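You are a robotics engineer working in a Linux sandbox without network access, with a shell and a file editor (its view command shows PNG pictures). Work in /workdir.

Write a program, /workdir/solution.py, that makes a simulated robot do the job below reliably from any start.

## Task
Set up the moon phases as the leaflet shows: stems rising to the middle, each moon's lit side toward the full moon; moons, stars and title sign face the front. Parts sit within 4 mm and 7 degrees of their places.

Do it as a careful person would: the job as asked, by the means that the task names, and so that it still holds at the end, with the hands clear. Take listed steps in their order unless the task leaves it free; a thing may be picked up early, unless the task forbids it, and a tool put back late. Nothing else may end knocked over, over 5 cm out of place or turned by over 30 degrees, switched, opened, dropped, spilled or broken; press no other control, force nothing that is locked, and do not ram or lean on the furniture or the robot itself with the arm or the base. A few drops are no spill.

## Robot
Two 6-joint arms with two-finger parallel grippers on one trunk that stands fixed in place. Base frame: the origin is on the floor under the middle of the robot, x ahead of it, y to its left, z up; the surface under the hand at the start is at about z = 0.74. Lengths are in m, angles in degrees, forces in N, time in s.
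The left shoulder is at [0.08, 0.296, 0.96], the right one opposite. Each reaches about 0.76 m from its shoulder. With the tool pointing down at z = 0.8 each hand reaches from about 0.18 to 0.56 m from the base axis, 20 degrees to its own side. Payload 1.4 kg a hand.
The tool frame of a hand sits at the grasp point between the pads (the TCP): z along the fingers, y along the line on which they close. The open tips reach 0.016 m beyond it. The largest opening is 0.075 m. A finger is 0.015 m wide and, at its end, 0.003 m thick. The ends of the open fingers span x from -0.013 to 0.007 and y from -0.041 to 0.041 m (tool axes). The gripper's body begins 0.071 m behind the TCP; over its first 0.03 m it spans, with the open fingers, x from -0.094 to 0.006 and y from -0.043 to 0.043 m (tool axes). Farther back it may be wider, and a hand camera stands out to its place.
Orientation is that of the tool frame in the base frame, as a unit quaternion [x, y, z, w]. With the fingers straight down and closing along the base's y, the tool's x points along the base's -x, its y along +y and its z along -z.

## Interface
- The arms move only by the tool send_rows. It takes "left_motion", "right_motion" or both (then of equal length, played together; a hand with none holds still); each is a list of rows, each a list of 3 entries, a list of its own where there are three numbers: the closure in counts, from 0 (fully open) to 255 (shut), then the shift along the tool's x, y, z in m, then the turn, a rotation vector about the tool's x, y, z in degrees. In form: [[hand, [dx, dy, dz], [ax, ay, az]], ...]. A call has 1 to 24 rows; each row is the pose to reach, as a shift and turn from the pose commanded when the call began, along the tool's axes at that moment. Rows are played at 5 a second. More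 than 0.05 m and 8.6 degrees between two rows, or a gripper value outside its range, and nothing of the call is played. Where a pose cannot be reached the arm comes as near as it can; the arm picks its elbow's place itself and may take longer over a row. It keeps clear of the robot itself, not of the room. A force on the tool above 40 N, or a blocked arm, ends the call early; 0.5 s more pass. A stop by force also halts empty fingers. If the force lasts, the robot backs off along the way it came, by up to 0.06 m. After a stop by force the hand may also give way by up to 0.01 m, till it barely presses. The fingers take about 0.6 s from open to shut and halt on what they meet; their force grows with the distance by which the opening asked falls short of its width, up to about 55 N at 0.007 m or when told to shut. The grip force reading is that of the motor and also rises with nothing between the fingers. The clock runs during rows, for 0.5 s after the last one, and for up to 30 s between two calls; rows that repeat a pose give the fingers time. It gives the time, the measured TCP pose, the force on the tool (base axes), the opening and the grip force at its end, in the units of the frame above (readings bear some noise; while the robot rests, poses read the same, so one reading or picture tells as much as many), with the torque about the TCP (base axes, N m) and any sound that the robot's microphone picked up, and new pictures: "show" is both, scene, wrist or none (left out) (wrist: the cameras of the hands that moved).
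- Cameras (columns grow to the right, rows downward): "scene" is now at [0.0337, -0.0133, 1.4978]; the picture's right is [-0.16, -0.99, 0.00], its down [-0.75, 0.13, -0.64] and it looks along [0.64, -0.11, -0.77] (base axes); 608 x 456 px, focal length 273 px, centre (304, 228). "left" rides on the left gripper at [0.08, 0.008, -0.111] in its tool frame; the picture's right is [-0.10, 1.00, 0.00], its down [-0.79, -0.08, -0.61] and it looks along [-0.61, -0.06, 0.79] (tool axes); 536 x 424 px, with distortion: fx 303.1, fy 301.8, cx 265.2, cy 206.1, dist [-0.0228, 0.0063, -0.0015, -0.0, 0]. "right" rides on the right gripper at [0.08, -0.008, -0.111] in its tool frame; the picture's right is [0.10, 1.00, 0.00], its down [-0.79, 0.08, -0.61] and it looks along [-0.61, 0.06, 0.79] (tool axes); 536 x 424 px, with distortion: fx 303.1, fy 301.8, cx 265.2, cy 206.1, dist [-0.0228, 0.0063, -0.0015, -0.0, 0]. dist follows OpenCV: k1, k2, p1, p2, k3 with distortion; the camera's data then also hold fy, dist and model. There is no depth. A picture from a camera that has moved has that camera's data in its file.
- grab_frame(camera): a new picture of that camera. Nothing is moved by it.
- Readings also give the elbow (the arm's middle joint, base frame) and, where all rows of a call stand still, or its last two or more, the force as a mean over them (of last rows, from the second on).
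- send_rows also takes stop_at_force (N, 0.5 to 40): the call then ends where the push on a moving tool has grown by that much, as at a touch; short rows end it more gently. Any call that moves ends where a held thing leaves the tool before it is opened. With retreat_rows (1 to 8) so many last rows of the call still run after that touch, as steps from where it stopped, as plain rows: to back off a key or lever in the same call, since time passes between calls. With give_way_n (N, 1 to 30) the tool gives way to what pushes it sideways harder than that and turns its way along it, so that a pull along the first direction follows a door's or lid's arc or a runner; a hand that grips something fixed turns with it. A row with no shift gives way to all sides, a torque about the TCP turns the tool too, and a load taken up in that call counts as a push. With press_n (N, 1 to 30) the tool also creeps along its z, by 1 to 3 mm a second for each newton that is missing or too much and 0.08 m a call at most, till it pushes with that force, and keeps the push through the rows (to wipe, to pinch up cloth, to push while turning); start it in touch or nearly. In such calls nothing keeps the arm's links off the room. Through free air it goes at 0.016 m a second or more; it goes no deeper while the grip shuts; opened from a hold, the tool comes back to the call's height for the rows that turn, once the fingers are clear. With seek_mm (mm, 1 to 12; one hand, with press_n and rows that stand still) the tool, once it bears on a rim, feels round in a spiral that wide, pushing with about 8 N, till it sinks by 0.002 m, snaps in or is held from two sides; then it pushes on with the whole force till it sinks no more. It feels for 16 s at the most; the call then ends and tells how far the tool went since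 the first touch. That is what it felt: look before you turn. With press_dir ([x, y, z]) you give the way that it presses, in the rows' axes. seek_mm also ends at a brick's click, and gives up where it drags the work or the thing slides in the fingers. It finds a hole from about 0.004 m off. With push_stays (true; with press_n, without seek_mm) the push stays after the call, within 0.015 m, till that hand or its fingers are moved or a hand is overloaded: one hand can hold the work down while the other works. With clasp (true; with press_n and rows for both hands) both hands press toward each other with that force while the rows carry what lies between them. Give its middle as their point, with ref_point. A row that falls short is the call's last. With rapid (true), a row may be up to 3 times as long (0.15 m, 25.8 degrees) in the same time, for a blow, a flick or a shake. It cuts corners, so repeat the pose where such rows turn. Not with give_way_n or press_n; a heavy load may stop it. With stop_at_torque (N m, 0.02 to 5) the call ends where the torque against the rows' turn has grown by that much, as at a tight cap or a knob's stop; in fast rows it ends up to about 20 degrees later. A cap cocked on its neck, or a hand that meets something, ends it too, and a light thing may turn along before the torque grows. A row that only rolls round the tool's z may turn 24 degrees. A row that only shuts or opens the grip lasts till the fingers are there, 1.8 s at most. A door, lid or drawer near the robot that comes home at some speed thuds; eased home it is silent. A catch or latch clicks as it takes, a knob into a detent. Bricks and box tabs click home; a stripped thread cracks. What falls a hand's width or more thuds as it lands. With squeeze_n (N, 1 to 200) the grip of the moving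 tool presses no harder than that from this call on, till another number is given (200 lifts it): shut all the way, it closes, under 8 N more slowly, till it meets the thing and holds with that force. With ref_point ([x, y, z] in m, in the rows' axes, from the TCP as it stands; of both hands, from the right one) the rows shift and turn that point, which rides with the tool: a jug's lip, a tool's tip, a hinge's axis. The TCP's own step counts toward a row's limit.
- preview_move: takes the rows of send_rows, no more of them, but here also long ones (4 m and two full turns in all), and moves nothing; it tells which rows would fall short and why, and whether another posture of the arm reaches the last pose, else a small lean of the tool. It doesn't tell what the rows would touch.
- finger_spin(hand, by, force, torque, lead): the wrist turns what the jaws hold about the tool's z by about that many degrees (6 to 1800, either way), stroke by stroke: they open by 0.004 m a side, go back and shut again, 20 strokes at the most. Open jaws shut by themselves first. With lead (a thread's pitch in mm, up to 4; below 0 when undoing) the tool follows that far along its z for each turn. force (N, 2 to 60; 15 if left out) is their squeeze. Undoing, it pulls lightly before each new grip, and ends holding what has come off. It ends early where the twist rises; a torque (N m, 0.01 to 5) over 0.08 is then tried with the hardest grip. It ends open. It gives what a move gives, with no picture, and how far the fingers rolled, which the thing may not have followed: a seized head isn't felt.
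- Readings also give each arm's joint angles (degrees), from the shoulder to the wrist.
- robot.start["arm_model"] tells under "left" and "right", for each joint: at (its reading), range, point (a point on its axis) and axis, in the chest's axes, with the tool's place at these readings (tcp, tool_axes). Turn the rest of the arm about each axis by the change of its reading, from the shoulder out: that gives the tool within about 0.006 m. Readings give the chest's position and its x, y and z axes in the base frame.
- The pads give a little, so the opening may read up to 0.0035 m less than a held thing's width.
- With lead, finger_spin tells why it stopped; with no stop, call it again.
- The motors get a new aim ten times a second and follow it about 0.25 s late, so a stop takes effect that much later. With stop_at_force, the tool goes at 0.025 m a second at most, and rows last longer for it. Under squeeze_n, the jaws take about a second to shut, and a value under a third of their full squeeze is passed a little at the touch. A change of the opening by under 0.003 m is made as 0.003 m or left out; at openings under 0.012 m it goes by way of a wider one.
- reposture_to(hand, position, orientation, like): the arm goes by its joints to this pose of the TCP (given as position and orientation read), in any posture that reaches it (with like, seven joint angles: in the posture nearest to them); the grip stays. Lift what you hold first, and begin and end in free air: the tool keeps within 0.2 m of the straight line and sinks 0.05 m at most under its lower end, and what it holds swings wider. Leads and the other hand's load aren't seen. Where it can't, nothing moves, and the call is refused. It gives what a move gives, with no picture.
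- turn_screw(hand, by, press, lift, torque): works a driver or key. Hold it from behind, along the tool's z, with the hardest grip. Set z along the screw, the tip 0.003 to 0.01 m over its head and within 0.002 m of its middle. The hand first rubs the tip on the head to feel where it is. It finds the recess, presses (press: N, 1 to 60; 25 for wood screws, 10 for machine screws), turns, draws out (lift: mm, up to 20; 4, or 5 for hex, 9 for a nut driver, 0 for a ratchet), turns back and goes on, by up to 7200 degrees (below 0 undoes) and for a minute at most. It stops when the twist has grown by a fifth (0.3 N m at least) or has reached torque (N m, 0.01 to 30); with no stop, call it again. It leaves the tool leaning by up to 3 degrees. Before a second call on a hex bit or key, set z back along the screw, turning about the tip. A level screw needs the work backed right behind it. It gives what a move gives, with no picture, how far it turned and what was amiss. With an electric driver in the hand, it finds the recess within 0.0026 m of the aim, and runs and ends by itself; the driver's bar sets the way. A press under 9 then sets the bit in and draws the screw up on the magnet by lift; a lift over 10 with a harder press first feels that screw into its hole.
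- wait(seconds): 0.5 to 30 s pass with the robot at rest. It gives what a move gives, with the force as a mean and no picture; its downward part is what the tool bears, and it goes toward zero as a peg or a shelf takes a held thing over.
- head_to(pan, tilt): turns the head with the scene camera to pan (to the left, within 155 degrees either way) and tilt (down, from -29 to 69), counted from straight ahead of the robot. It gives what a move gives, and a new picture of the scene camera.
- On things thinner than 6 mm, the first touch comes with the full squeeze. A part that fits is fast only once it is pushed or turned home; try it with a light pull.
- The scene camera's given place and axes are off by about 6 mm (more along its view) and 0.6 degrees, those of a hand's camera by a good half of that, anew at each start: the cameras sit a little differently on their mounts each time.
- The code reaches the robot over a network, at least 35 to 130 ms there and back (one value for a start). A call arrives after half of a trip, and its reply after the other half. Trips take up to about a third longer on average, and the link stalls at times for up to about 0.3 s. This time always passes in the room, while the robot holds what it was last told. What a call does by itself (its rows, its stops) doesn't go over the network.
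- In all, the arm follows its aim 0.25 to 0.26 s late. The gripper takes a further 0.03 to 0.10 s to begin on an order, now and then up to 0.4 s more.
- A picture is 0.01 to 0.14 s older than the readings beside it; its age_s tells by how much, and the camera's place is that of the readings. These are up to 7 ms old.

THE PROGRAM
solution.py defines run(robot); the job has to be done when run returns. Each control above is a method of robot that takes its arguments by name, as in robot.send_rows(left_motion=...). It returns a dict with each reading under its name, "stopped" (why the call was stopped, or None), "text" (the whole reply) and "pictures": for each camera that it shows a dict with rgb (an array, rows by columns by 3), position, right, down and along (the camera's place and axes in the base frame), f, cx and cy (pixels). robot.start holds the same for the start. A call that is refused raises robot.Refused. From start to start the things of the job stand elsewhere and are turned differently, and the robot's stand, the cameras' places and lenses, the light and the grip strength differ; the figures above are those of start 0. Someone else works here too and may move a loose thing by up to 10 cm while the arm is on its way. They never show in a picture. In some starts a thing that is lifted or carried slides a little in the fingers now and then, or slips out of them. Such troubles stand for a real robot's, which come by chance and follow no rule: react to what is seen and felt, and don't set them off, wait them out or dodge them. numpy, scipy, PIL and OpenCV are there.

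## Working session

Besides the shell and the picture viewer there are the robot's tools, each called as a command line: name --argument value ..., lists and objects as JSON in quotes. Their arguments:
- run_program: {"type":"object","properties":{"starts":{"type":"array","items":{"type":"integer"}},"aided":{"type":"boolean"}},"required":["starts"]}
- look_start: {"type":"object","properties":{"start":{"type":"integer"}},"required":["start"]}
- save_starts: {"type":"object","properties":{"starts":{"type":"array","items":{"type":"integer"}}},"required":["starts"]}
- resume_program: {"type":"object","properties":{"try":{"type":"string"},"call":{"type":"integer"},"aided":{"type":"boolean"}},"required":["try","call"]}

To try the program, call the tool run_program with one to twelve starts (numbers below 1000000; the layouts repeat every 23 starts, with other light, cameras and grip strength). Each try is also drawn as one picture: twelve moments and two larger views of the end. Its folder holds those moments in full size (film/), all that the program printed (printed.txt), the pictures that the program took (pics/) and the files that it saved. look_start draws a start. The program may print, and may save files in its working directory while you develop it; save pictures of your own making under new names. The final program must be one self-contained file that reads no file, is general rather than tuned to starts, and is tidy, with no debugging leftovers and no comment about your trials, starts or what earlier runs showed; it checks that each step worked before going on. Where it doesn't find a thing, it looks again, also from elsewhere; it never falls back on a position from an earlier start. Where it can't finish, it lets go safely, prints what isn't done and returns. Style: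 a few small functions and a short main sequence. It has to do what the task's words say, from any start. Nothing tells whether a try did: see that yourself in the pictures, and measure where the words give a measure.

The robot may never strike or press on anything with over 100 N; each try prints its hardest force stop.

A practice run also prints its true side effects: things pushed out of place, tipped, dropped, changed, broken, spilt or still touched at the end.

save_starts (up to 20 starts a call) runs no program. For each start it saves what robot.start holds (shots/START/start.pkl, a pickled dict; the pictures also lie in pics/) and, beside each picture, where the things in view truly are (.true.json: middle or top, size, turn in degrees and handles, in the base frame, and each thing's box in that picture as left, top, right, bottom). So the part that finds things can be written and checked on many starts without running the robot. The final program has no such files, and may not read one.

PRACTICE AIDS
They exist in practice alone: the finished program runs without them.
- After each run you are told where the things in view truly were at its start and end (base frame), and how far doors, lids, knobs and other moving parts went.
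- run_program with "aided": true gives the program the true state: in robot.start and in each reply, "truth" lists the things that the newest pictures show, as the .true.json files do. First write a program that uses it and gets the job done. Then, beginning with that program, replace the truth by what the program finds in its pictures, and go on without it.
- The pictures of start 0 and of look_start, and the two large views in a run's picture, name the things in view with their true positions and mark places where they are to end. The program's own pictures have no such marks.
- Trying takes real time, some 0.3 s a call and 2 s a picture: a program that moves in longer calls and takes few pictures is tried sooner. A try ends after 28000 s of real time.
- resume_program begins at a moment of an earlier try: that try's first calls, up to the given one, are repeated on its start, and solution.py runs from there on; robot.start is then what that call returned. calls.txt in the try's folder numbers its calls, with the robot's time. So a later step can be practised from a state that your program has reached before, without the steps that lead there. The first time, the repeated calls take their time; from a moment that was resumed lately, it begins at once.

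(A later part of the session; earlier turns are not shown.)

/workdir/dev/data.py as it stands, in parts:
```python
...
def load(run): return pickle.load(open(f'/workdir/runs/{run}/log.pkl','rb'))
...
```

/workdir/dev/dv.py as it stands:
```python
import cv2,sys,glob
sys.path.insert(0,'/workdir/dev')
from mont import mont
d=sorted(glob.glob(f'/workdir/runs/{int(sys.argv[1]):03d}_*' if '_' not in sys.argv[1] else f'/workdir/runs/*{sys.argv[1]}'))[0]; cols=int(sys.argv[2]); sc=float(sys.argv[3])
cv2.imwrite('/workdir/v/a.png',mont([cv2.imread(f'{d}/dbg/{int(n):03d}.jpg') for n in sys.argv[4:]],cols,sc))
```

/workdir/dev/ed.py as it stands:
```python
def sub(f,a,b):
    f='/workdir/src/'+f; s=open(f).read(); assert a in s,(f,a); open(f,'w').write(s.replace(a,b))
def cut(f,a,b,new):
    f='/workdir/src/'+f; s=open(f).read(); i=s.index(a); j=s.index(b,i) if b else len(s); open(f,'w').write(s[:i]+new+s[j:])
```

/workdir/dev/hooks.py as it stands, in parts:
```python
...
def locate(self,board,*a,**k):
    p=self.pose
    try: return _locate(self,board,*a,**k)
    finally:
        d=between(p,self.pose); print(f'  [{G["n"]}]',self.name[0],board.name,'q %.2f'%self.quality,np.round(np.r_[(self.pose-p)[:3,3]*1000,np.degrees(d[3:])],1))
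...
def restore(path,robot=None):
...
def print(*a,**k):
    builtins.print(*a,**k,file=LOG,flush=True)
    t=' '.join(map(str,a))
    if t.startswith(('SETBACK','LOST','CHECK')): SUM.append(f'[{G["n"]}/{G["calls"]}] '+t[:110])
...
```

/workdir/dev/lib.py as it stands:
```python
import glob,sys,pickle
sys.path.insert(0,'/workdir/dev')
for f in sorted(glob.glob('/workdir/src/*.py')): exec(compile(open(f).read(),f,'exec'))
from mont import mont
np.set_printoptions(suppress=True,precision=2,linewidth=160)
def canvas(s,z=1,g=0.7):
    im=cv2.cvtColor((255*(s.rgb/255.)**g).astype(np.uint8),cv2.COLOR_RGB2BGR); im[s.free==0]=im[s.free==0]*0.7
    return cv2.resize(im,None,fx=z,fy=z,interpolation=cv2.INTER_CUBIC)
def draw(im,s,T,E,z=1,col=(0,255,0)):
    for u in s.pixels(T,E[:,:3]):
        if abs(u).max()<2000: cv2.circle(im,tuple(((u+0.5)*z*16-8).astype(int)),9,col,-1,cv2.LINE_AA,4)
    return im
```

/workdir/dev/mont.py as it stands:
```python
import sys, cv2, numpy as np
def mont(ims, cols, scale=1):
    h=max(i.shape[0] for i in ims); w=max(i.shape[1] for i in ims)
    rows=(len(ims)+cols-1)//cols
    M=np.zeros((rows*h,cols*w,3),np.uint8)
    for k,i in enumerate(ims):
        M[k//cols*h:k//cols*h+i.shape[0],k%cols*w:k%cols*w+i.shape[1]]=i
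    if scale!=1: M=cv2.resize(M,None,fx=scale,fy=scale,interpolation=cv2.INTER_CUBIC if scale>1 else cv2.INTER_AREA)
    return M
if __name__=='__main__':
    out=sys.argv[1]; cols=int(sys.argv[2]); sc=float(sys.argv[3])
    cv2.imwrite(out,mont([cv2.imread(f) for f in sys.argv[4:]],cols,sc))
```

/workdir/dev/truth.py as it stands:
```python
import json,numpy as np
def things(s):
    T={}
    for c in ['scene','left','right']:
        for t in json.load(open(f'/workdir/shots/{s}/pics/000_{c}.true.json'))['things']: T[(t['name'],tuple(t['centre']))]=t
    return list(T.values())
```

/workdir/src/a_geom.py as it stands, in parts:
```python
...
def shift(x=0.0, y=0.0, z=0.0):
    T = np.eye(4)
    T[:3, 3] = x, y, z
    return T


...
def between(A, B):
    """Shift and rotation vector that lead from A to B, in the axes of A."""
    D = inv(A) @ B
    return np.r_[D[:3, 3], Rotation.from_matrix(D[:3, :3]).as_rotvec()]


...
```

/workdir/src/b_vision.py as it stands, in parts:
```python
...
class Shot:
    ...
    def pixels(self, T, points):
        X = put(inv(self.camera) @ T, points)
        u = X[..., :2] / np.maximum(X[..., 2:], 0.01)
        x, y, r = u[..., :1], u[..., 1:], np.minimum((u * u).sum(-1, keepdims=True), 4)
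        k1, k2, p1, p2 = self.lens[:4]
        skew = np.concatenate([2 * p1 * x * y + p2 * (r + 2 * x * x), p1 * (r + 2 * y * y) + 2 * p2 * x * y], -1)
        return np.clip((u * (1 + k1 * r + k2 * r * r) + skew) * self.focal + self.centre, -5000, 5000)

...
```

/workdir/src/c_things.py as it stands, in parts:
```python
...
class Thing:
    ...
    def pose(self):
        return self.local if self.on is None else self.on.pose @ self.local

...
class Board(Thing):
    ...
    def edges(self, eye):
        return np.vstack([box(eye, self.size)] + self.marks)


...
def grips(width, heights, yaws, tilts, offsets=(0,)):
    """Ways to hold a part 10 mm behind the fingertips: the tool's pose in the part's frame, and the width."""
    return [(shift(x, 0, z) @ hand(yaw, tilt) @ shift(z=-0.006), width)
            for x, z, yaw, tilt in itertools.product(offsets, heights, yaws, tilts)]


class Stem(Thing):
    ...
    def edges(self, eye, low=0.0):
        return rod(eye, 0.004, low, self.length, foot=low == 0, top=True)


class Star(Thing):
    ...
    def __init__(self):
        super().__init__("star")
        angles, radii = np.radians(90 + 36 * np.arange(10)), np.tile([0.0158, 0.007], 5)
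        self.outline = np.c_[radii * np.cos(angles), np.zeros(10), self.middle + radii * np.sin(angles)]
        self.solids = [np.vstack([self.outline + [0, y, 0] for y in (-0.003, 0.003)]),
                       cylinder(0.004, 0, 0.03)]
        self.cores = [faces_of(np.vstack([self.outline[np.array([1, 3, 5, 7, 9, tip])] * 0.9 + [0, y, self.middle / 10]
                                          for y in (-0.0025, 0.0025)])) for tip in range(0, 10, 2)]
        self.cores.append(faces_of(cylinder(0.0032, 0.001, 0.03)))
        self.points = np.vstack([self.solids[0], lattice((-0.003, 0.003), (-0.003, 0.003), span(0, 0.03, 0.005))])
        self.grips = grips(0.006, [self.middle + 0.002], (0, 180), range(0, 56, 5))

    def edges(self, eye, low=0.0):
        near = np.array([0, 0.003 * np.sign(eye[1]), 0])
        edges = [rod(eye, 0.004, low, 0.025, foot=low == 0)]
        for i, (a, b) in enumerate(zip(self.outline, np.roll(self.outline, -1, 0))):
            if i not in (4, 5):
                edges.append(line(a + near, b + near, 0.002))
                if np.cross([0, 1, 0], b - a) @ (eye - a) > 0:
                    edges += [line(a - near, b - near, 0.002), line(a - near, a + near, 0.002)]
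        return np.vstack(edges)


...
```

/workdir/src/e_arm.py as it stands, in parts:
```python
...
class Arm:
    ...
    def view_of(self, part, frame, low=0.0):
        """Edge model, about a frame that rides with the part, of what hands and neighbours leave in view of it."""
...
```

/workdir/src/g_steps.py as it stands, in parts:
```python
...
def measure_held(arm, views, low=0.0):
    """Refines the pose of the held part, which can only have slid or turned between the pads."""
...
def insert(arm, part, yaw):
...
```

View /workdir/v/a.png

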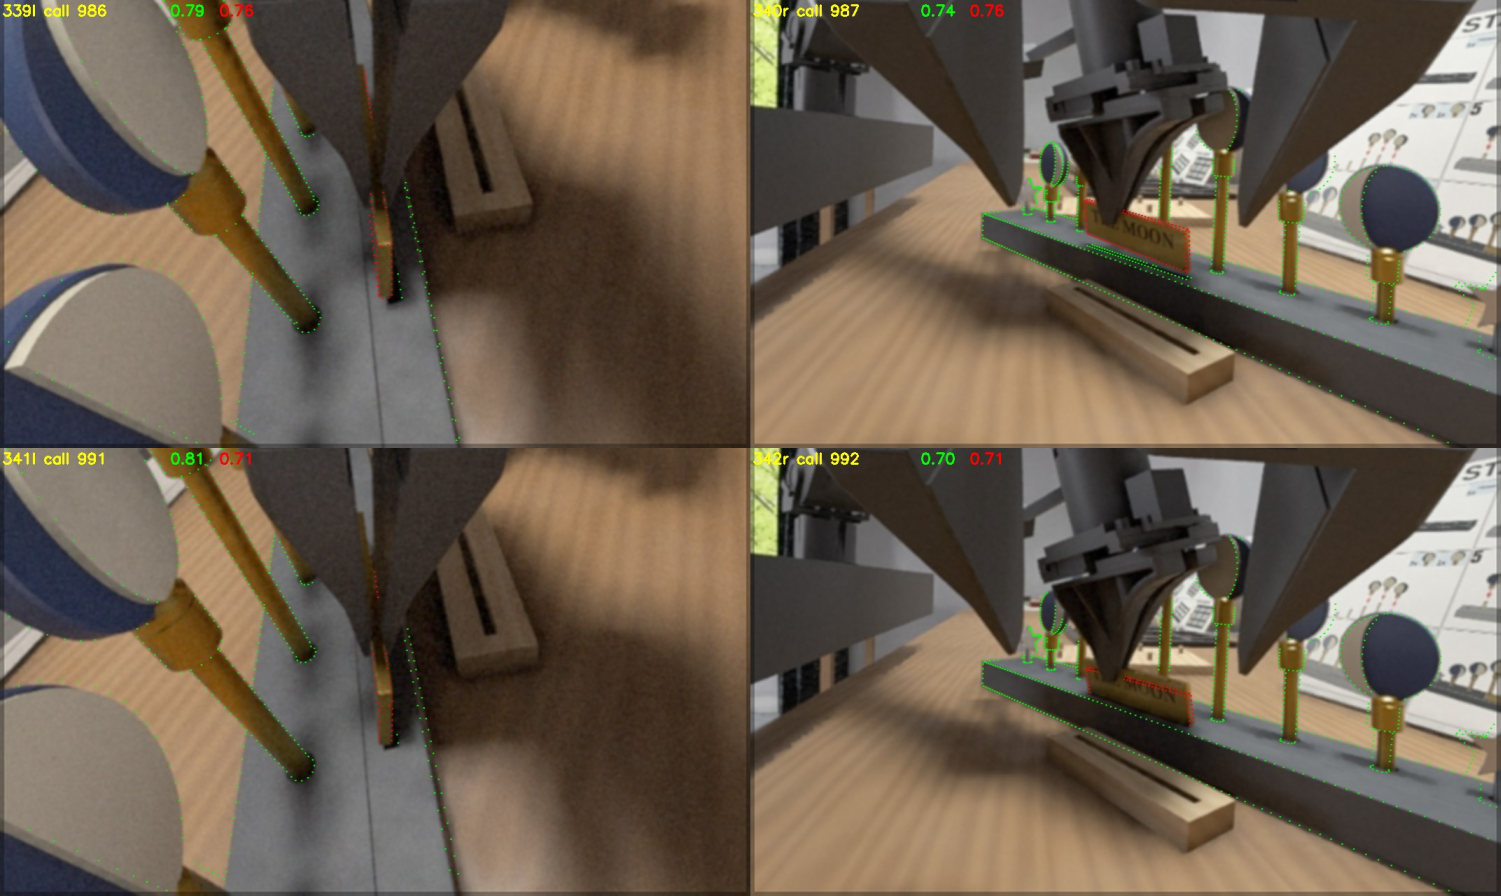

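```bash
cd /workdir; cat dev/t12.py dev/sol_resume_moons.py; ls runs/022_start2 runs/022_start2/pics | head -20; sed -n 985,993p runs/022_start2/calls.txt | cut -c1-200; ls runs
```

```text
exec(open('/workdir/dev/lib.py').read()); exec(open('/workdir/dev/hooks.py').read())
from truth import things
import time
ims=[]
for r in ('012_start5','014_start7','014_start9','014_start17','014_start16','012_start13'):
    job=restore(f'/workdir/runs/{r}/dbg/end.pkl'); old=job.kit; kit=Kit()
    for a,b in zip(kit.boards,old.boards): a.local=b.local
    t0=time.time(); name_moons(kit,kit.moons,job.views); print(r,round(time.time()-t0,1))
    tr=[t for t in things(int(r.split('start')[1])) if 'moon' in t['name']]
    for m in kit.moons:
        t=min(tr,key=lambda t:norm(np.array(t['centre'][:2])-m.pose[:2,3]))
        print('  ',m.name==t['name'],m.name[:4],((m.pose[:2,3]-t['centre'][:2])*1000).round(1),round(wrap(yaw_of(m.pose)-t['yaw']),1),np.round(m.dev[0],2),m.dev[1],np.round(m.dev[2],2))
    if r in ('014_start17','012_start5'):
      for s in job.views[1:]:
        im=canvas(s,4,0.8)
        for m in kit.moons: draw(im,s,m.pose,m.edges(s.eye(m.pose)),4)
        ims.append(cv2.rotate(im[:800,550:1450],cv2.ROTATE_180))
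cv2.imwrite('/workdir/v/a.png',mont(ims,2,0.9))
exec(open('/workdir/dev/lib.py').read()); exec(open('/workdir/dev/hooks.py').read())
def run(robot):
    job=restore('/workdir/runs/011_start2/dbg/stems.pkl',Spy(robot)); kit=job.kit
    try:
        for m in kit.moons: m.on=m.local=None
        job.find_moons()
        for p in kit.moons+kit.stars: transfer(job.arms,p); twist(job.arms,p); dump(f'c{G["calls"]}')
        for a in job.arms: a.park()
        print('calls',G['calls'])
    except Setback as e: print('SETBACK',e)
    finally: flush(); dump('end')
runs/022_start2:
calls.txt
dbg
film
film.png
pics
printed.txt
solution.py

runs/022_start2/pics:
000_left.json
000_left.png
000_right.json
000_right.png
000_scene.json
000_scene.png
004_scene.json
004_scene.png
006_left.json
006_left.png
985 1465.5 s send_rows
986 1465.6 s grab_frame
987 1465.8 s grab_frame
988 1467.4 s send_rows
989 1469.1 s send_rows
990 1470.5 s send_rows
991 1470.6 s grab_frame
992 1470.8 s grab_frame
993 1473.7 s send_rows
002_start1
004_start1
005_start1
006_start1
006_start10
006_start2
006_start4
008_start1
009_start1
010_start2
011_start2
012_start13
012_start16
012_start17
012_start3
012_start5
012_start7
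012_start8
012_start9
013_start17
013_start2
013_start3
014_start16
014_start17
014_start7
014_start9
015_start2
016_start2
017_start2
018_start2
019_start10
020_start12
020_start13
020_start3
020_start5
021_start0
021_start9
022_start0
022_start2
022_start20
022_start9
```

```bash
cd /workdir; for s in 0 9 2 20; do echo == $s; grep -n -E "^star|twist star|SETBACK|LOST|place |tight" runs/022_start$s/dbg/log.txt | tail -22; done
```

```text
== 0
198:   place 120 1.295140065589451
238:   place 90 1.113543815235611
278:   place 150 1.033995160985906
313:   place -180 1.1589162991784896
345:   place 50 0.8382924910643208
390:   place 0 1.2135197222447598
422:   place 30 0.7439535259340095
468:   place 0 1.2002667609206392
514:   place -110 0.5708225907445815
563:   place 0 1.1978541793267938
589:star right 0.006 tilt 35 [ 0.   -0.    0.05] 0 -0.24359414147237182
597:SETBACK the star is not where it was
598:star right 0.006 tilt 35 [ 0.   -0.    0.05] 0 -0.37647706452884067
607:   place -90 -0.180616036101225
661:SETBACK no grip turns the star to the front
662:   tight way right -0.008938736738789073
663:SETBACK no grip turns the star to the front
664:LOST giving up
665:star right 0.006 tilt 0 [-0.    0.    0.05] 0 1.3241498028655423
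674:   place 40 0.852834707166287
735:SETBACK the star is not where it was
736:LOST the right arm was stopped: clock: 1127.4
== 9
73:   place 120 1.2744909387584789
111:   place 140 1.298748197004859
145:   place 120 1.291108537722373
182:   place 140 1.2924402184329853
208:   tight way left -0.004246541799410027
219:   place 90 0.9059817512927612
252:   place 150 0.7590557083129491
289:   place -180 1.1755231930164038
325:   place 70 0.7732068065412182
327:   tight way right -0.002841361617967393
353:   tight way right -0.0033848751728614637
380:   place 0 1.1796405825467269
414:   place -110 0.09177521845182868
416:   tight way right -0.009093275890186221
467:   place 0 0.9364951505719432
499:   place 30 0.873124433555492
552:   place -30 0.7673922096616064
592:star right 0.006 tilt 40 [-0.    0.    0.05] 0 -0.8624721330157361
603:   place 0 -9
604:   tight way right -0.006713210027238001
605:SETBACK the right arm was stopped: clock: 909.2
614:LOST the left arm was stopped: clock: 911.6
== 2
468:   place 0 1.1714016972092753
500:   place 20 0.4787143857078821
555:   place 0 1.1987341056563054
589:   place 60 0.367282419377863
639:   place 0 1.2336734613720812
674:star right 0.006 tilt 20 [-0.    0.    0.05] 0 -0.022121369042949285
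685:   place 90 -0.2541867243947325
744:SETBACK no grip turns the star to the front
745:SETBACK no grip turns the star to the front
746:SETBACK no grip turns the star to the front
747:LOST giving up
748:star right 0.006 tilt 0 [-0.    0.    0.05] 0 1.3120978635223657
757:   place 40 0.8754381759037135
796: twist star right 0.006 tilt 0 [-0.    0.    0.05] -39.7855771221598 -39.7855771221598 0.9257938031976002
813:   tight way left -0.004440169049090531
826:   place 0 0.2878561248347019
898:SETBACK the left arm was stopped: clock: 1567.8
907:   tight way left -0.01996431674514316
908:   place 0 -9
909:   tight way left -0.011086896164826214
910:SETBACK the left arm was stopped: clock: 1589.2
919:LOST the right arm was stopped: clock: 1591.7
== 20
44:   place 130 0.9821998034249784
88:   place 120 1.2850348808498149
127:   place 110 1.2157327185972844
171:   place 120 1.292373674356007
204:   place 140 1.267746403483839
242:   place 90 0.9310557763808294
319:   place 150 0.8086632779469493
363:   place 0 1.2007694185016846
365:   tight way right -0.012187232024439242
392:   tight way right -0.004484110453981567
403:   place 40 0.8720197345984313
461:   place 80 0.7150021733885779
518:   place -110 0.18463661003834886
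520:   tight way right -0.012875245719806125
566:   place 0 1.1440803838848481
609:   place 30 0.8346436624647335
661:   place 0 0.9775852454525966
687:star right 0.006 tilt 35 [-0.    0.    0.05] 0 -0.6268057591429388
700:   place 100 -0.39555925925935076
737:SETBACK no grip turns the star to the front
738:   tight way right -0.012684204384032775
739:LOST the right arm was stopped: clock: 1135.4
```

```bash
cd /workdir; sed -n 589,607p runs/022_start0/dbg/log.txt; sed -n 665,737p runs/022_start0/dbg/log.txt | grep -v "stand q"; python dev/dv.py 022_start0 3 0.5 240 242 243 292 294 295
```

```text
star right 0.006 tilt 35 [ 0.   -0.    0.05] 0 -0.24359414147237182
  [240] r stem rack q 0.72 [ 3.9 -7.1  3.1  1.4 -0.3 -0.3]
  [241] r stem rack q 0.71 [ 0.  -1.8  0.5 -0.   0.   0.2]
  [241] r grasp [ 0.4  1.2 30.1 -1.4 -0.3 -1.3]
  [242] r stem rack q 0.69 [ 1.5  0.3 -0.2 -0.1  0.1 -0.2]
  [242] r grasp [-0.8  0.2 -1.5 -0.2  0.6 -0.6]
   opening 0.008
  [243] r stem rack q 0.72 [-0.5 -0.2 -0.2 -0.  -0.2  0. ]
SETBACK the star is not where it was
star right 0.006 tilt 35 [ 0.   -0.    0.05] 0 -0.37647706452884067
  [244] r stem rack q 0.73 [-0.5 -1.2  0.5  0.2 -0.   0.2]
  [245] r stem rack q 0.69 [ 0.9  0.  -1.  -0.2 -0.  -0.2]
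  [245] r grasp [-0.6  0.4 23.5 -0.2 -0.  -1. ]
  [246] r stem rack q 0.70 [ 0.2  0.3 -0.  -0.1  0.2 -0. ]
  [246] r grasp [-2.2 -0.8 -1.7 -0.1  0.2 -0.8]
   opening 0.008
  [247] r stem rack q 0.73 [ 0.3 -0.2  0.1  0.2 -0.1  0. ]
  [247] r in hand [-0.7  0.6  2.6 -0.2  0.   1.4]
   place -90 -0.180616036101225
star right 0.006 tilt 0 [-0.    0.    0.05] 0 1.3241498028655423
  [269] r stem rack q 0.76 [ 4.  -2.2  3.7 -1.1  0.4  0.1]
  [270] r stem rack q 0.76 [ 0.1 -0.8  0.2 -0.1  0.2  0.1]
  [270] r grasp [-0.8 -1.8 29.3  0.4 -0.  -5.4]
  [271] r stem rack q 0.75 [ 0.5 -1.7  0.2 -0.2  0.4 -0. ]
  [271] r grasp [ 0.9 -0.1 -0.   0.2 -0.3 -0.9]
   opening 0.008
  [272] r stem rack q 0.90 [-0.   0.5  0.  -0.   0.3 -0. ]
  [272] r in hand [-0.5 -0.1  0.2  0.9 -0.7  4.6]
   place 40 0.852834707166287
  [275] r held [-0.9  0.4 16.  -0.8 -8.  -0.1]
  [275] r align [ 1.1  0.1 11.3  2.1 -4.3  0.6]
  [277] r held [ 0.5 -0.3 -1.1 -0.2 -0.2 -0.6]
  [277] r align [-0.7  2.4 -2.4 -0.1 -1.   1.5]
  [279] r held [-0.5 -0.2  0.6 -0.3  0.1  0.2]
  [279] r align [-0.2  0.1 -0.2  0.3  0.  -0.5]
  [279] r sink 0.0000 [-0.2  0.1  2.8  0.3  0.  -0.5]
  [279] r sink 0.0003 [ 0.3  0.5  0.5  0.3  0.  -0.4]
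  [279] r sink -0.0014 [-0.7 -1.4 -3.7  0.1  0.2 -0.5]
  [279] r sink 0.0012 [-0.3 -0.5 -5.   0.2  0.1 -0.4]
  [279] r sink 0.0017 [ 0.2  0.1 -8.5  0.3  0.  -0.5]
  [279] r sink 0.0024 [  1.5   0.7 -11.8   0.4  -0.1  -0.5]
  [279] r sink 0.0053 [  1.7   0.9 -12.9   0.6  -0.4  -0.5]
  [279] r sink 0.0091 [  1.5   2.3 -13.2   1.1  -0.4  -0.5]
  [279] r sink 0.0124 [  1.7   1.5 -13.8   1.2  -0.5  -0.6]
  [281] r held [ 0.9  2.5 -1.1 -1.1 10.5 -0.7]
  [281] r seated [ -9.5   6.4 -10.4   3.4   9.7  -0.5]
  [283] r held [  0.4  -2.3  -1.    1.5 -10.7   0.3]
  [283] r align [-1.2  0.1  4.9  1.1  1.   0.1]
  [285] r held [-0.3  0.1  0.8  0.  -0.4 -0.1]
  [285] r align [-0.1  0.4 -0.5 -0.4 -1.5  0. ]
  [287] r held [-2.   0.3  4.8 -0.  -0.4 -0.3]
  [287] r align [ 1.4 -0.3 -6.6  0.  -0.4  0.3]
  [289] r held [-1.2 -0.2 -0.5 -0.2  1.4  0.3]
  [289] r align [-1.3  0.6 -1.6  0.7  2.7  0.2]
  [291] r held [-1.8  0.4  3.1 -0.   0.7  0.4]
  [291] r align [ 0.7  0.4 -2.6  0.8  0.8 -0.6]
  [291] r sink 0.0000 [ 0.5  0.2  3.  -0.  -0.2  0. ]
  [291] r sink 0.0008 [ 0.1  0.3  1.3 -0.  -0.2  0. ]
  [291] r sink 0.0013 [ 0.3  0.9 -0.7  0.1 -0.2 -0.1]
  [291] r sink -0.0015 [-2.9 -1.2 -6.1 -0.5  0.2  0.1]
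  [291] r sink -0.0007 [ 0.2 -0.9 -9.2 -0.2  0.  -0.1]
  [291] r sink -0.0001 [  0.8  -0.3 -12.7  -0.2  -0.1  -0.1]
  [291] r sink 0.0006 [  1.1   0.4 -16.   -0.   -0.2  -0.1]
  [291] r sink 0.0002 [ -0.6  -0.2 -20.3  -0.2   0.1   0. ]
  [293] r held [ 1.2 -0.2 -1.   0.5 -3.   0.1]
  [293] r seated [  3.1  -1.7 -17.7  -2.5  -4.5   0.1]
SETBACK the star is not where it was
LOST the right arm was stopped: clock: 1127.4
left_position: [0.521, 0.0236, 0.8582]
```

View /workdir/v/a.png

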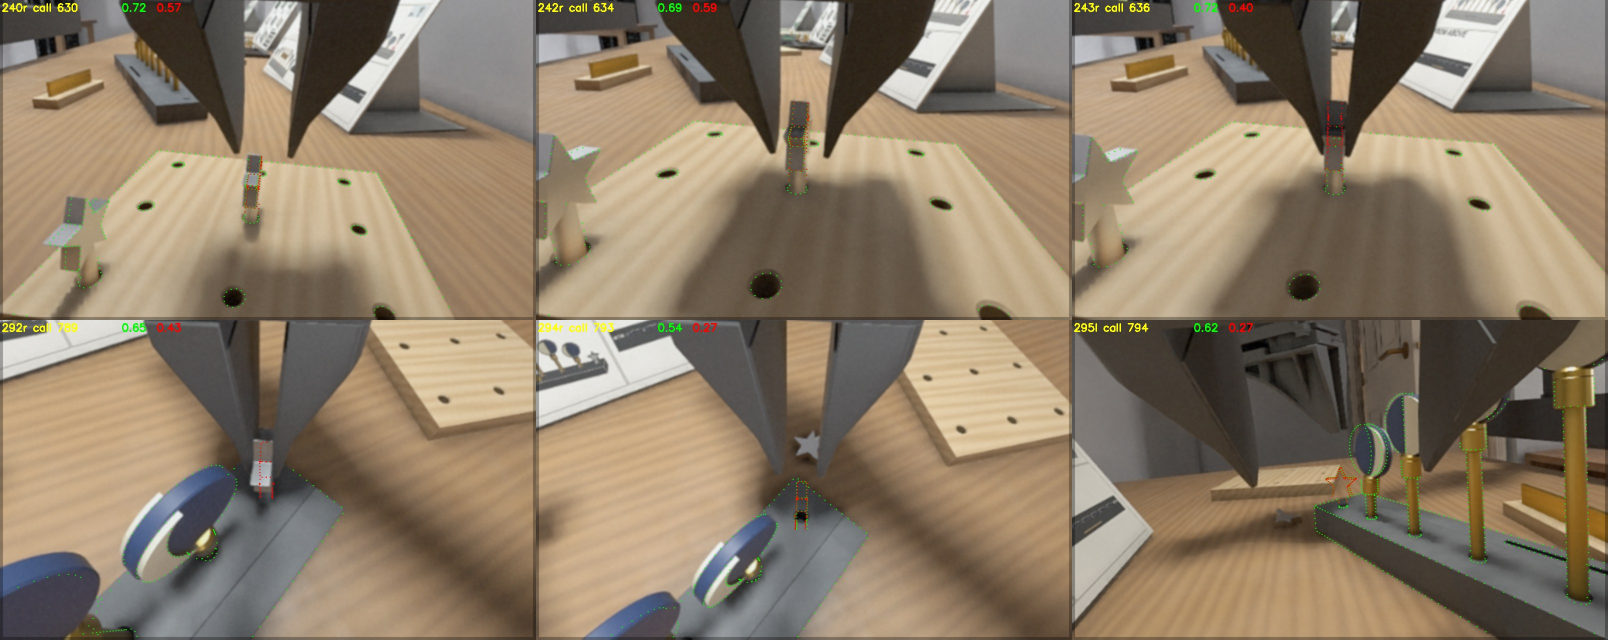

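```bash
cd /workdir; python - <<'E'
import json,glob
for f in glob.glob('shots/0/pics/*scene.true.json')+glob.glob('shots/0/*scene.true.json'):
    d=json.load(open(f))
    for t in (d if isinstance(d,list) else d.get('things',d)):
        if 'star' in t['name']: print(t)
E
python dev/dv.py 022_start0 3 0.5 274 275 279 281 291 293
```

```text
{'name': 'star pin', 'centre': [0.468, -0.428, 0.772], 'size': [0.03, 0.008, 0.056], 'yaw': -105.0, 'tilt': 0, 'foot_top_z': [0.744, 0.8], 'box': [409, 248, 419, 258]}
{'name': 'star pin', 'centre': [0.545, -0.392, 0.772], 'size': [0.03, 0.008, 0.056], 'yaw': -105.0, 'tilt': 0, 'foot_top_z': [0.744, 0.8], 'box': [389, 230, 398, 240]}
```

View /workdir/v/a.png

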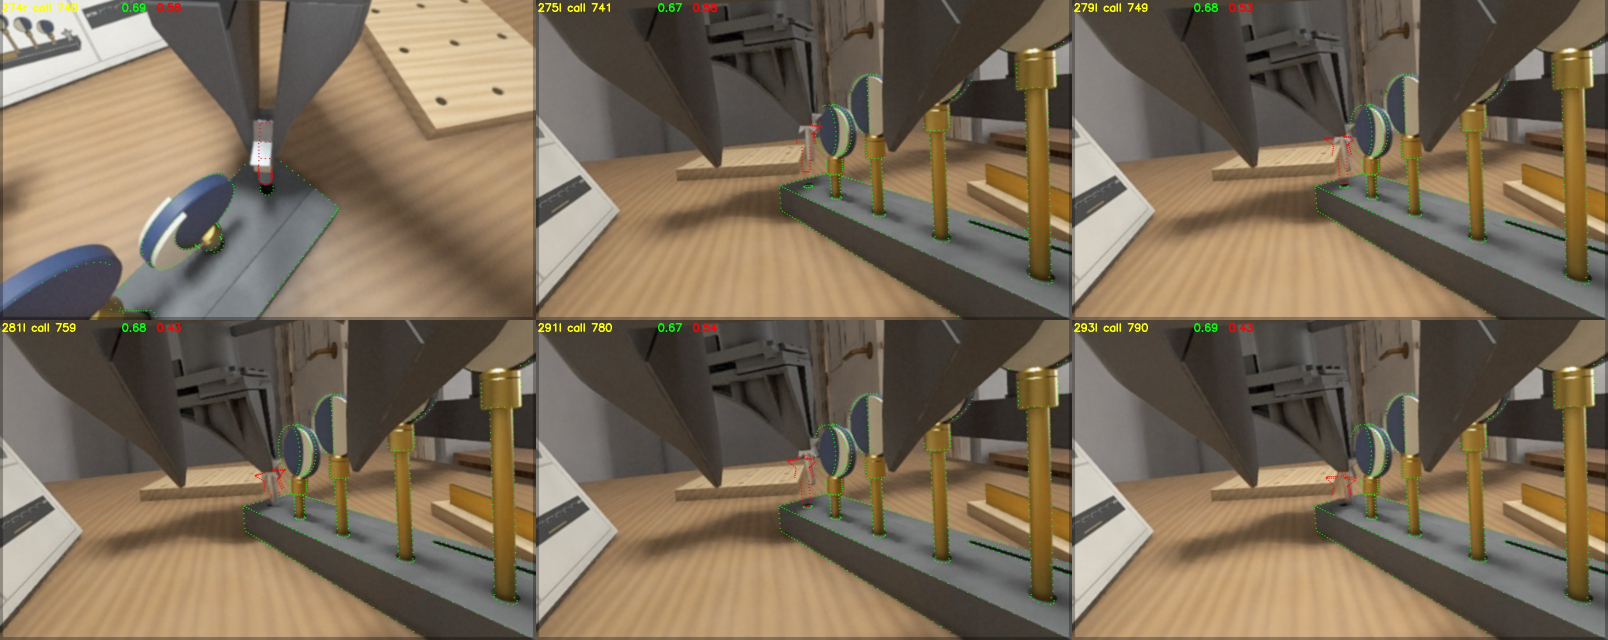

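```bash
cd /workdir; cat > dev/rp.py <<'E'
exec(open('/workdir/dev/lib.py').read()); exec(open('/workdir/dev/hooks.py').read())
print=builtins.print
def shot_of(run,job):
    name,calls,d=job.last; s=object.__new__(Shot); s.__dict__.update(d)
    rgb=cv2.cvtColor(cv2.imread(f'/workdir/runs/{run}/pics/{calls:03d}_{name}.png'),cv2.COLOR_BGR2RGB)
    s.rgb=cv2.GaussianBlur(rgb.astype(np.float32),(0,0),0.7); s.free=np.pad(np.ones(np.array(rgb.shape[:2])-6,np.uint8),3); return s
def load(run,n): return restore(f'/workdir/runs/{run}/dbg/{n:03d}.pkl')
def pair(run,n):
    """state and both located views for a both_views whose second picture is n"""
    j0=load(run,n-1); s0=shot_of(run,j0); j=load(run,n); s1=shot_of(run,j)
    obs=[a for a in j.arms if a.name==j.last[0]][0]; arm=obs.other
    s0.camera=arm.pose@arm.mount; obs.look=lambda: s1; obs.locate(j.kit.stand)
    return j,arm,[s0,s1]
def crop(s,T,E,z=6,r=45,cols=((0,0,255),)):
    c=s.pixels(T[0],E[0][:,:3]).mean(0).round().astype(int); im=canvas(s,z,0.7)
    for t,e,col in zip(T,E,cols): draw(im,s,t,e,z,col)
    im=np.pad(im,((r*z,r*z),(r*z,r*z),(0,0))); c=np.clip(c,0,[535,423])
    return cv2.rotate(im[c[1]*z:(c[1]+2*r)*z,c[0]*z:(c[0]+2*r)*z],cv2.ROTATE_180)
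E
grep -h " held " runs/02[12]_*/dbg/log.txt | tr -d '[]' | awk '{m=0; for(i=4;i<=9;i++){v=$i<0?-$i:$i; if(v>m)m=v}; if(m>2.5) c++; n++} END{print c,n}'
for r in 021_start0 021_start9 022_start0 022_start9 022_start2 022_start20; do echo == $r; awk '/^[0-9]+ mm stem|^[a-z]+ moon |^star|^title/{p=$1" "$2} / held /{l=$0; gsub(/[][]/," ",l); split(l,a," "); m=0; for(i=4;i<=9;i++){v=a[i]<0?-a[i]:a[i]; if(v>m)m=v}; if(m>2.5) print p, $0}' runs/$r/dbg/log.txt | head -14; done
```

```text
57 289
== 021_start0
== 021_start9
== 022_start0
94 mm   [48] r held [ 0.4  0.  -0.3  0.2 -2.6 -0.1]
94 mm   [50] r held [-0.1  0.   4.8  0.1  4.3 -0. ]
94 mm   [54] r held [ 1.6  0.1  3.   0.2 -0.4 -0.1]
half moon   [190] l held [ 0.3  0.   0.3 -0.4 -6.4 -0.6]
half moon   [192] l held [-1.6 -0.1  0.2  0.3 12.1  0.5]
half moon   [194] l held [ 0.6  0.2 -1.5  0.6 -4.3 -0.2]
crescent moon   [231] l held [  1.4  -0.7   2.5  -1.2 -11.3   0.9]
crescent moon   [233] l held [-0.2 -0.2 -3.3 -0.1 10.1  0.6]
star right   [254] r held [ 1.2  1.2 -2.3  1.5 -4.8  0.2]
star right   [256] r held [ 0.7 -1.1  4.7 -1.3  3.5 -0.6]
star right   [258] r held [-1.3  0.  -0.2  0.2 13.8 -0.2]
star right   [260] r held [ -0.4   1.   -1.1   1.4 -10.8  -0.6]
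star right   [266] r held [ 0.2  1.6 -0.3  0.2 -4.   0.8]
star right   [275] r held [-0.9  0.4 16.  -0.8 -8.  -0.1]
== 022_start9
full moon   [115] l held [-0.9 -0.1 -0.7  0.1  7.1  0. ]
full moon   [117] l held [ 1.8  0.4 -0.9  0.7 -7.6 -0.6]
full moon   [121] l held [ 1.   0.4 -0.2  1.  -3.   0.2]
== 022_start2
72 mm   [79] r held [-0.6 -0.1  1.7  0.3  3.  -0.1]
50 mm   [136] r held [ -0.3   0.2  -1.4  -0.5 -10.4   0.1]
50 mm   [142] r held [-1.7  0.3  3.4  0.1  6.3 -0. ]
crescent moon   [263] l held [-1.3  0.1  1.4 -1.1 -3.1 -1.1]
star right   [281] r held [ 1.2 -0.1 -3.3 -0.2 -1.7 -0.5]
star right   [287] r held [-1.8 -0.6  3.3 -0.9  4.5  0.2]
star right   [291] r held [ 0.1 -0.  -0.3 -0.2 -3.4 -0.5]
star right   [293] r held [-0.   1.7  1.1  0.8  4.8 -2.1]
star right   [295] r held [ 0.7 -1.2 -1.7 -0.4 -5.4 -0.2]
star right   [297] r held [-0.2  2.   1.3  0.5  4.2  0.2]
star right   [310] r held [-0.4  0.1  1.2 -0.5  2.7  0.3]
star right   [312] r held [ 0.7 -0.1 -1.5 -0.  -2.9  0.4]
star right   [314] r held [-1.   0.   2.2 -0.2  3.1  0.2]
title sign   [342] l held [-0.2 -0.9  7.6 -0.7 -1.4  1. ]
== 022_start20
116 mm   [18] r held [ 0.6  0.  -0.3 -0.7 -2.6  0.5]
94 mm   [35] r held [ 0.4  0.  -1.1  0.2 -3.1 -0.1]
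50 mm   [102] r held [ 0.5 -0.2 -0.   0.1 12.1 -0. ]
50 mm   [104] r held [-0.9 -0.1  1.4 -0.1 10.   0.1]
50 mm   [106] r held [ -1.4   0.3   2.5  -0.3 -15.4   0.1]
50 mm   [108] r held [ 1.6 -0.  -1.3 -0.  -9.5  0. ]
crescent moon   [269] l held [ 0.6  0.2  7.9 -2.1  1.8  1. ]
star right   [288] r held [ 0.2 -0.  -0.9 -0.1 -3.5  0.2]
star right   [290] r held [-0.  -0.1  0.1  0.5  4.9 -0.1]
star right   [292] r held [ 0.2 -0.1  0.3 -0.2  3.4  0.5]
star right   [294] r held [-0.2  0.2 -0.2 -0.2 -2.6  0.1]awk: fatal: cannot open file `runs/021_start0/dbg/log.txt' for reading: No such file or directory
awk: fatal: cannot open file `runs/021_start9/dbg/log.txt' for reading: No such file or directory
```

```bash
cd /workdir; python - <<'E'
import sys; sys.path.insert(0,'dev')
from ed import *
sub('c_things.py','''        self.solids = [np.vstack([self.outline + [0, y, 0] for y in (-0.003, 0.003)]),''','''        self.solids = [np.vstack([self.outline + [0, y, 0] for y in (-0.004, 0.004)]),''')
sub('c_things.py','for y in (-0.0025, 0.0025)])) for tip','for y in (-0.0035, 0.0035)])) for tip')
sub('c_things.py','near = np.array([0, 0.003 * np.sign(eye[1]), 0])','near = np.array([0, 0.004 * np.sign(eye[1]), 0])')
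sub('c_things.py','grips(0.006, [self.middle + 0.002], (0, 180), range(0, 56, 5))','grips(0.008, [self.middle + 0.002, self.middle + 0.007], (0, 180), range(0, 56, 5))')
E
cat > dev/t15.py <<'E'
exec(open('/workdir/dev/rp.py').read())
ims=[]
for run,n in [('022_start20',102),('022_start0',190),('022_start0',231),('022_start20',269),('022_start0',275),('022_start0',254),('022_start2',136),('022_start9',115)]:
    j,arm,views=pair(run,n); p=arm.held; T0=p.pose
    pads=arm.pose@shift(z=0.006); model=arm.view_of(p,pads); s0,q0=fit(views,model,pads,[0.002, 0.001, 0.002, 1.5, 3, 1.5])
    measure_held(arm,views); T1=p.pose
    print(run,n,p.name,q0,between(pads,s0)*[1000,1000,1000,57,57,57],between(T0,T1)*[1000,1000,1000,57,57,57])
    s=views[1]; ims.append(crop(s,[T0,T1],[p.edges(s.eye(T0)),p.edges(s.eye(T1))],4,50,[(0,255,0),(0,0,255)]))
cv2.imwrite('/workdir/v/a.png',mont(ims,4,1))
E
cd /tmp && python /workdir/dev/t15.py
```

```text
[ WARN:0@0.397] global loadsave.cpp:275 findDecoder imread_('/workdir/runs/022_start20/pics/283_right.png'): can't open/read file: check file path/integrity
Traceback (most recent call last):
  File "/workdir/dev/t15.py", line 4, in <module>
    j,arm,views=pair(run,n); p=arm.held; T0=p.pose
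                ~~~~^^^^^^^
  File "<string>", line 10, in pair
  File "<string>", line 5, in shot_of
cv2.error: OpenCV(4.12.0) /io/opencv/modules/imgproc/src/color.cpp:199: error: (-215:Assertion failed) !_src.empty() in function 'cvtColor'
```

```bash
cd /workdir; for r in 022_start20 022_start0 022_start2; do ls runs/$r/pics | wc -l; ls runs/$r/pics | tail -3;  ls runs/$r/pics | sed -n '60,70p' | xargs; done; df -h /workdir | tail -1
```

```text
608
833_right.png
834_left.json
834_left.png
090_left.png 102_right.json 102_right.png 103_left.json 103_left.png 106_right.json 106_right.png 107_left.json 107_left.png 111_right.json 111_right.png
608
846_right.png
847_left.json
847_left.png
085_left.png 088_right.json 088_right.png 089_left.json 089_left.png 093_right.json 093_right.png 096_right.json 096_right.png 098_right.json 098_right.png
748
997_right.png
999_right.json
999_right.png
087_left.png 096_right.json 096_right.png 097_left.json 097_left.png 1002_right.json 1002_right.png 1007_left.json 1007_left.png 1009_left.json 1009_left.png
/dev/vda        252G  3.1G   79G   4% /
```

```bash
cd /workdir; ls runs/022_start20/pics | grep -E "^2[6-9].*png" | xargs; sed -n '278,290p' runs/022_start20/calls.txt | xargs; head -3 runs/022_start20/calls.txt; grep -c . runs/022_start20/calls.txt; ls runs/022_start20/dbg/c*.pkl | xargs -n1 basename | xargs
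```

```text
263_right.png 264_left.png 268_right.png 269_left.png 278_right.png 279_left.png 282_right.png 283_left.png 287_right.png 289_right.png 291_right.png 293_right.png 296_right.png 299_right.png
278 394.0 s send_rows 279 395.0 s send_rows 280 396.1 s send_rows 281 397.1 s send_rows 282 398.1 s send_rows 283 398.2 s grab_frame 284 398.4 s grab_frame 285 401.2 s send_rows 286 401.3 s grab_frame 287 401.7 s grab_frame 288 405.4 s send_rows 289 405.6 s grab_frame 290 405.7 s grab_frame
1 2.4 s send_rows
2 4.7 s send_rows
3 5.9 s head_to
785
c128.pkl c175.pkl c209.pkl c249.pkl c318.pkl c360.pkl c401.pkl c470.pkl c49.pkl c519.pkl c572.pkl c622.pkl c676.pkl c715.pkl c90.pkl
```

```bash
cd /workdir; sed -i 's/{calls:03d}_{name}/{calls-1:03d}_{name}/' dev/rp.py; cd /tmp && python /workdir/dev/t15.py
```

```text
  [0] l stand q 0.24 [ 0.  0.  0. -0.  0.  0.]Traceback (most recent call last):
  File "/workdir/dev/t15.py", line 4, in <module>
    j,arm,views=pair(run,n); p=arm.held; T0=p.pose
                ~~~~^^^^^^^
  File "<string>", line 12, in pair
  File "<string>", line 45, in locate
  File "/workdir/src/e_arm.py", line 186, in locate
    raise Setback(f"the {board.name} is not where it was")
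Setback: the stand is not where it was
```

```bash
cd /workdir; python - <<'E'
exec(open('/workdir/dev/rp.py').read())
for n in (99,100,101,102,103,104):
    print(n,load('022_start20',n).last[:2])
E
grep -n grab runs/022_start20/calls.txt | sed -n '97,106p' | xargs; cat runs/022_start20/pics/282_right.json | head -c 700; ls runs/022_start20/pics | grep -E "^0[0-2].*png" | xargs; head -30 runs/022_start20/calls.txt | xargs
```

```text
99 ('right', 273)
100 ('left', 274)
101 ('right', 283)
102 ('left', 284)
103 ('right', 286)
104 ('left', 287)
270:270 387.1 s grab_frame 271:271 387.3 s grab_frame 273:273 389.7 s grab_frame 274:274 389.9 s grab_frame 283:283 398.2 s grab_frame 284:284 398.4 s grab_frame 286:286 401.3 s grab_frame 287:287 401.7 s grab_frame 289:289 405.6 s grab_frame 290:290 405.7 s grab_frame
{"position": [0.2766, -0.0285, 0.9306], "right": [-0.8897, 0.451, -0.0714], "down": [0.12, 0.382, 0.9164], "along": [0.4405, 0.8067, -0.394], "f": 303.1, "cx": 265.2, "cy": 206.1, "fy": 301.8, "dist": [-0.0228, 0.0063, -0.0015, -0.0, 0], "model": "radial", "age_s": 0.026}000_left.png 000_right.png 000_scene.png 003_scene.png 005_left.png 006_left.png 009_right.png 010_right.png 012_left.png 015_left.png 017_left.png 021_scene.png 024_left.png 026_left.png 028_left.png
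1 2.4 s send_rows 2 4.7 s send_rows 3 5.9 s head_to 4 10.1 s send_rows 5 10.2 s grab_frame 6 10.5 s grab_frame 7 14.2 s send_rows 8 14.3 s grab_frame 9 14.6 s grab_frame 10 17.6 s send_rows 11 17.8 s grab_frame 12 20.8 s send_rows 13 21.0 s grab_frame 14 24.1 s send_rows 15 24.2 s grab_frame 16 29.3 s send_rows 17 32.8 s send_rows 18 33.9 s head_to 19 40.0 s send_rows 20 40.1 s grab_frame 21 41.6 s send_rows 22 41.7 s grab_frame 23 43.2 s send_rows 24 43.3 s grab_frame 25 44.8 s send_rows 26 44.9 s grab_frame 27 46.3 s send_rows 28 47.7 s send_rows 29 49.1 s send_rows 30 50.5 s send_rows
```

```bash
cd /workdir; python - <<'E'
s=open('dev/rp.py').read()
s=s.replace("def shot_of(run,job):","def shot_of(run,job,n):")
s=s.replace("cv2.imread(f'/workdir/runs/{run}/pics/{calls-1:03d}_{name}.png')","cv2.imread(files(run)[n-1])")
s=s.replace("shot_of(run,j0)","shot_of(run,j0,n-1)").replace("shot_of(run,j)","shot_of(run,j,n)")
s=s.replace("def load(","""def files(run):
    num=lambda f:int(os.path.basename(f).split('_')[0])
    return sorted([f for f in glob.glob(f'/workdir/runs/{run}/pics/*t.png') if num(f)>0],key=num)
def load(""")
open('dev/rp.py','w').write(s)
E
cd /tmp && python /workdir/dev/t15.py | grep -v "stand q"
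```

```text
  [0] r held [ -0.1   0.1  -1.4  -0.6 -11.2   0.1]
022_start20 102 50 mm stem 0.5225338060028699 [-0.2  -0.01  0.23 -0.05  0.39  0.02] [  6.82   0.46   2.28   0.55 -11.15   0.01]
  [0] l held [ 0.3  0.   0.3 -0.4 -6.4 -0.6]
022_start0 190 half moon 0.4967152277628581 [-0.7   0.05  0.32  0.22  0.76 -0.04] [ 5.73  0.26  0.    0.22 -6.4   0.67]
  [0] l held [  1.4  -0.7   2.5  -1.2 -11.3   0.9]
022_start0 231 crescent moon 0.5232179703251008 [ 0.75 -0.86 -0.06 -1.08 -0.73  0.72] [  9.66   0.29  -1.5    1.12 -11.24  -0.78]
  [0] l held [ 0.6  0.2  7.9 -2.1  1.8  1. ]
022_start20 269 crescent moon 0.5241292724609375 [ 0.45  0.62  1.17  0.42 -0.88  0.5 ] [-0.91  2.33 -7.77  2.26  1.81 -0.59]
  [0] r held [-2.2  1.5  4.9  0.2 -0.3  1.5]
022_start0 275 star 0.4645054280257025 [0.57 0.96 0.67 0.02 0.25 0.92] [ 2.47  1.06 -4.93 -0.23 -0.35 -1.45]
  [0] r held [ 0.1  0.7 -0.   1.2 -0.6  0.2]
022_start0 254 star 0.7898847085458262 [ 0.1   0.71 -0.01  1.15 -0.55  0.23] [-0.28 -0.14 -0.05  0.86  0.54 -0.81]
  [0] r held [ -0.3   0.2  -1.4  -0.5 -10.4   0.1]
022_start2 136 50 mm stem 0.6101854818838613 [-0.72  0.15  0.81 -0.25 -1.19  0.09] [  6.77   0.52   1.52   0.47 -10.34   0.04]
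  [0] l held [-0.9 -0.1 -0.7  0.1  7.1  0. ]
022_start9 115 full moon 0.6076667583094234 [-0.68 -0.27  0.82  0.07  0.87 -0.14] [-0.2   3.93  1.33  7.05  0.16 -0.01]
```

View /workdir/v/a.png

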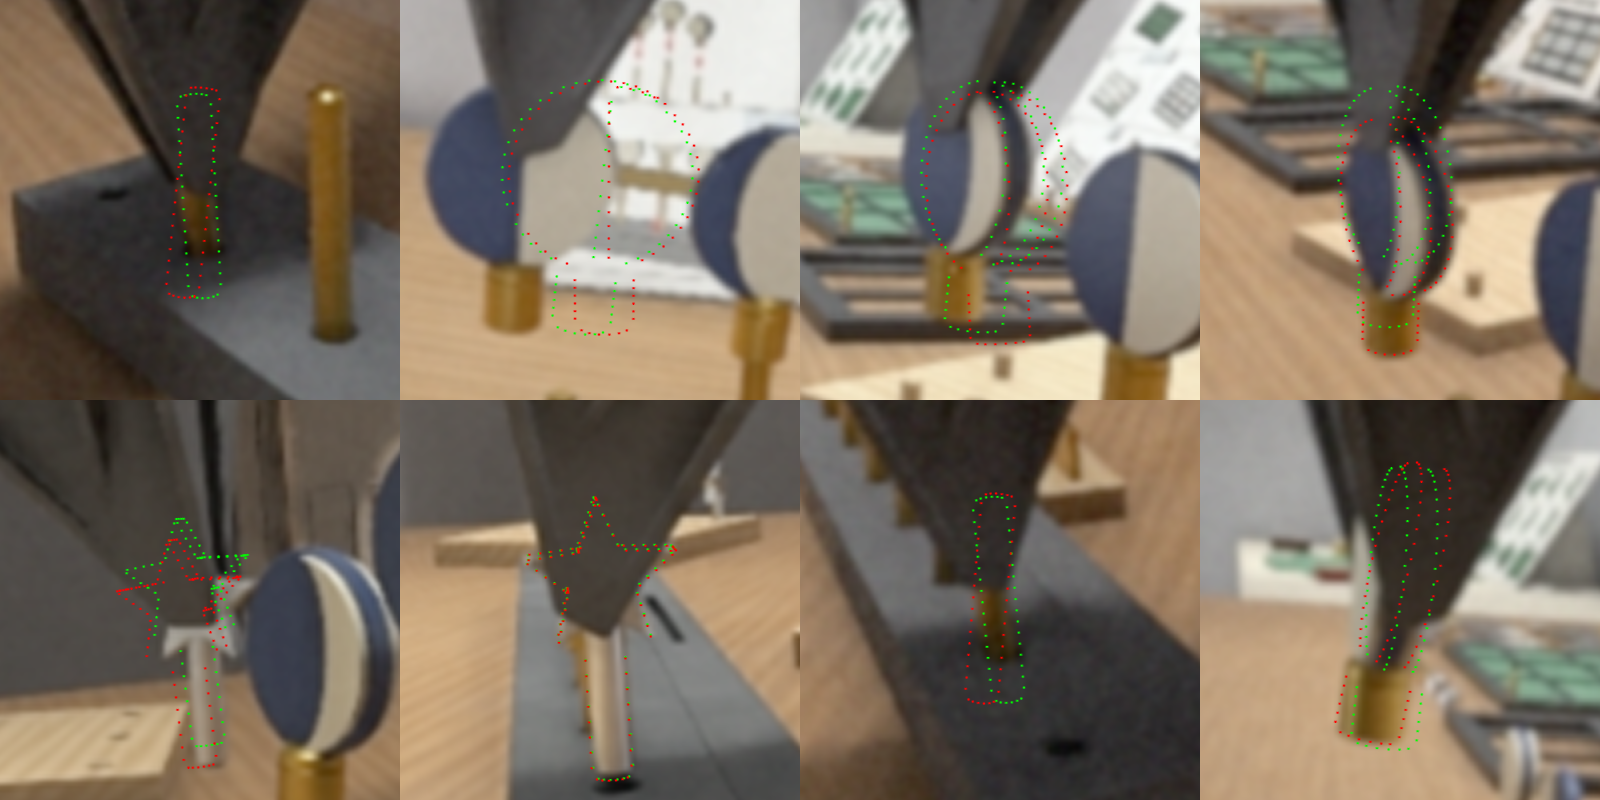

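```bash
cd /workdir; grep -E "^\s+\[(18[6-9]|19[0-4]|22[7-9]|23[0-3])\]" runs/022_start0/dbg/log.txt; python dev/dv.py 022_start0 3 0.5 188 189 190 229 230 231
```

```text
  [186] l moon rack q 0.90 [ 0.2 -0.9 -0.  -0.  -0.  -0.1]
  [186] l grasp [-1.3  0.5 -1.   0.1  0.3 -0.7]
  [187] l moon rack q 0.88 [ 0.  -0.2  0.  -0.  -0.1  0.1]
  [187] l in hand [0.1 0.1 1.3 0.  0.6 0.3]
  [188] l stand q 0.77 [ 0.1 -6.  -4.5 -0.2  2.2  0.2]
  [189] l stand q 0.75 [-2.1 -1.1  0.9 -0.7  0.1  0.1]
  [190] r stand q 0.85 [-0.7 -4.6 -2.8 -0.1  0.5 -0.4]
  [190] l held [ 0.3  0.   0.3 -0.4 -6.4 -0.6]
  [190] l align [ 9.  -2.3 17.5  1.  -3.8  1. ]
  [191] l stand q 0.61 [ 0.5 -1.6  0.3 -0.6 -0.1  0.1]
  [192] r stand q 0.85 [-0.2  0.5 -0.1  0.  -0.   0. ]
  [192] l held [-1.6 -0.1  0.2  0.3 12.1  0.5]
  [192] l align [-7.8 -0.5  1.3  0.5 11.7 -0.6]
  [193] l stand q 0.82 [-3.8  9.4 -0.5  0.6 -0.8  0. ]
  [194] r stand q 0.86 [-0.1  0.  -0.1 -0.  -0.  -0. ]
  [194] l held [ 0.6  0.2 -1.5  0.6 -4.3 -0.2]
  [194] l align [-6.7 -0.5  0.1 -1.  -5.3 -0.2]
  [227] l moon rack q 0.87 [-0.5 -0.1  0.4  0.   0.   0.1]
  [227] l grasp [-0.6  0.4  0.3  0.2  0.2 -0.3]
  [228] l moon rack q 0.85 [ 0.1  0.1 -0.  -0.1 -0.   0.1]
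  [228] l in hand [ 0.6  0.5  0.2 -0.7  0.3  0.9]
  [229] l stand q 0.73 [-1.8 -4.6 -2.3 -0.   1.   0.4]
  [230] l stand q 0.76 [ 0.6  0.6 -0.1  0.4  0.  -0. ]
  [231] r stand q 0.75 [-1.8 -2.1  0.8  0.4  0.1 -0.1]
  [231] l held [  1.4  -0.7   2.5  -1.2 -11.3   0.9]
  [231] l align [ 11.4  -3.7  16.6   0.1 -10.4  -1. ]
  [232] l stand q 0.93 [-3.6  7.5  0.9 -1.  -0.8 -0.3]
  [233] r stand q 0.75 [-0.2 -0.2 -0.5 -0.  -0.1 -0.1]
  [233] l held [-0.2 -0.2 -3.3 -0.1 10.1  0.6]
  [233] l align [-17.2   0.3   5.6   1.3   9.2  -0.3]
```

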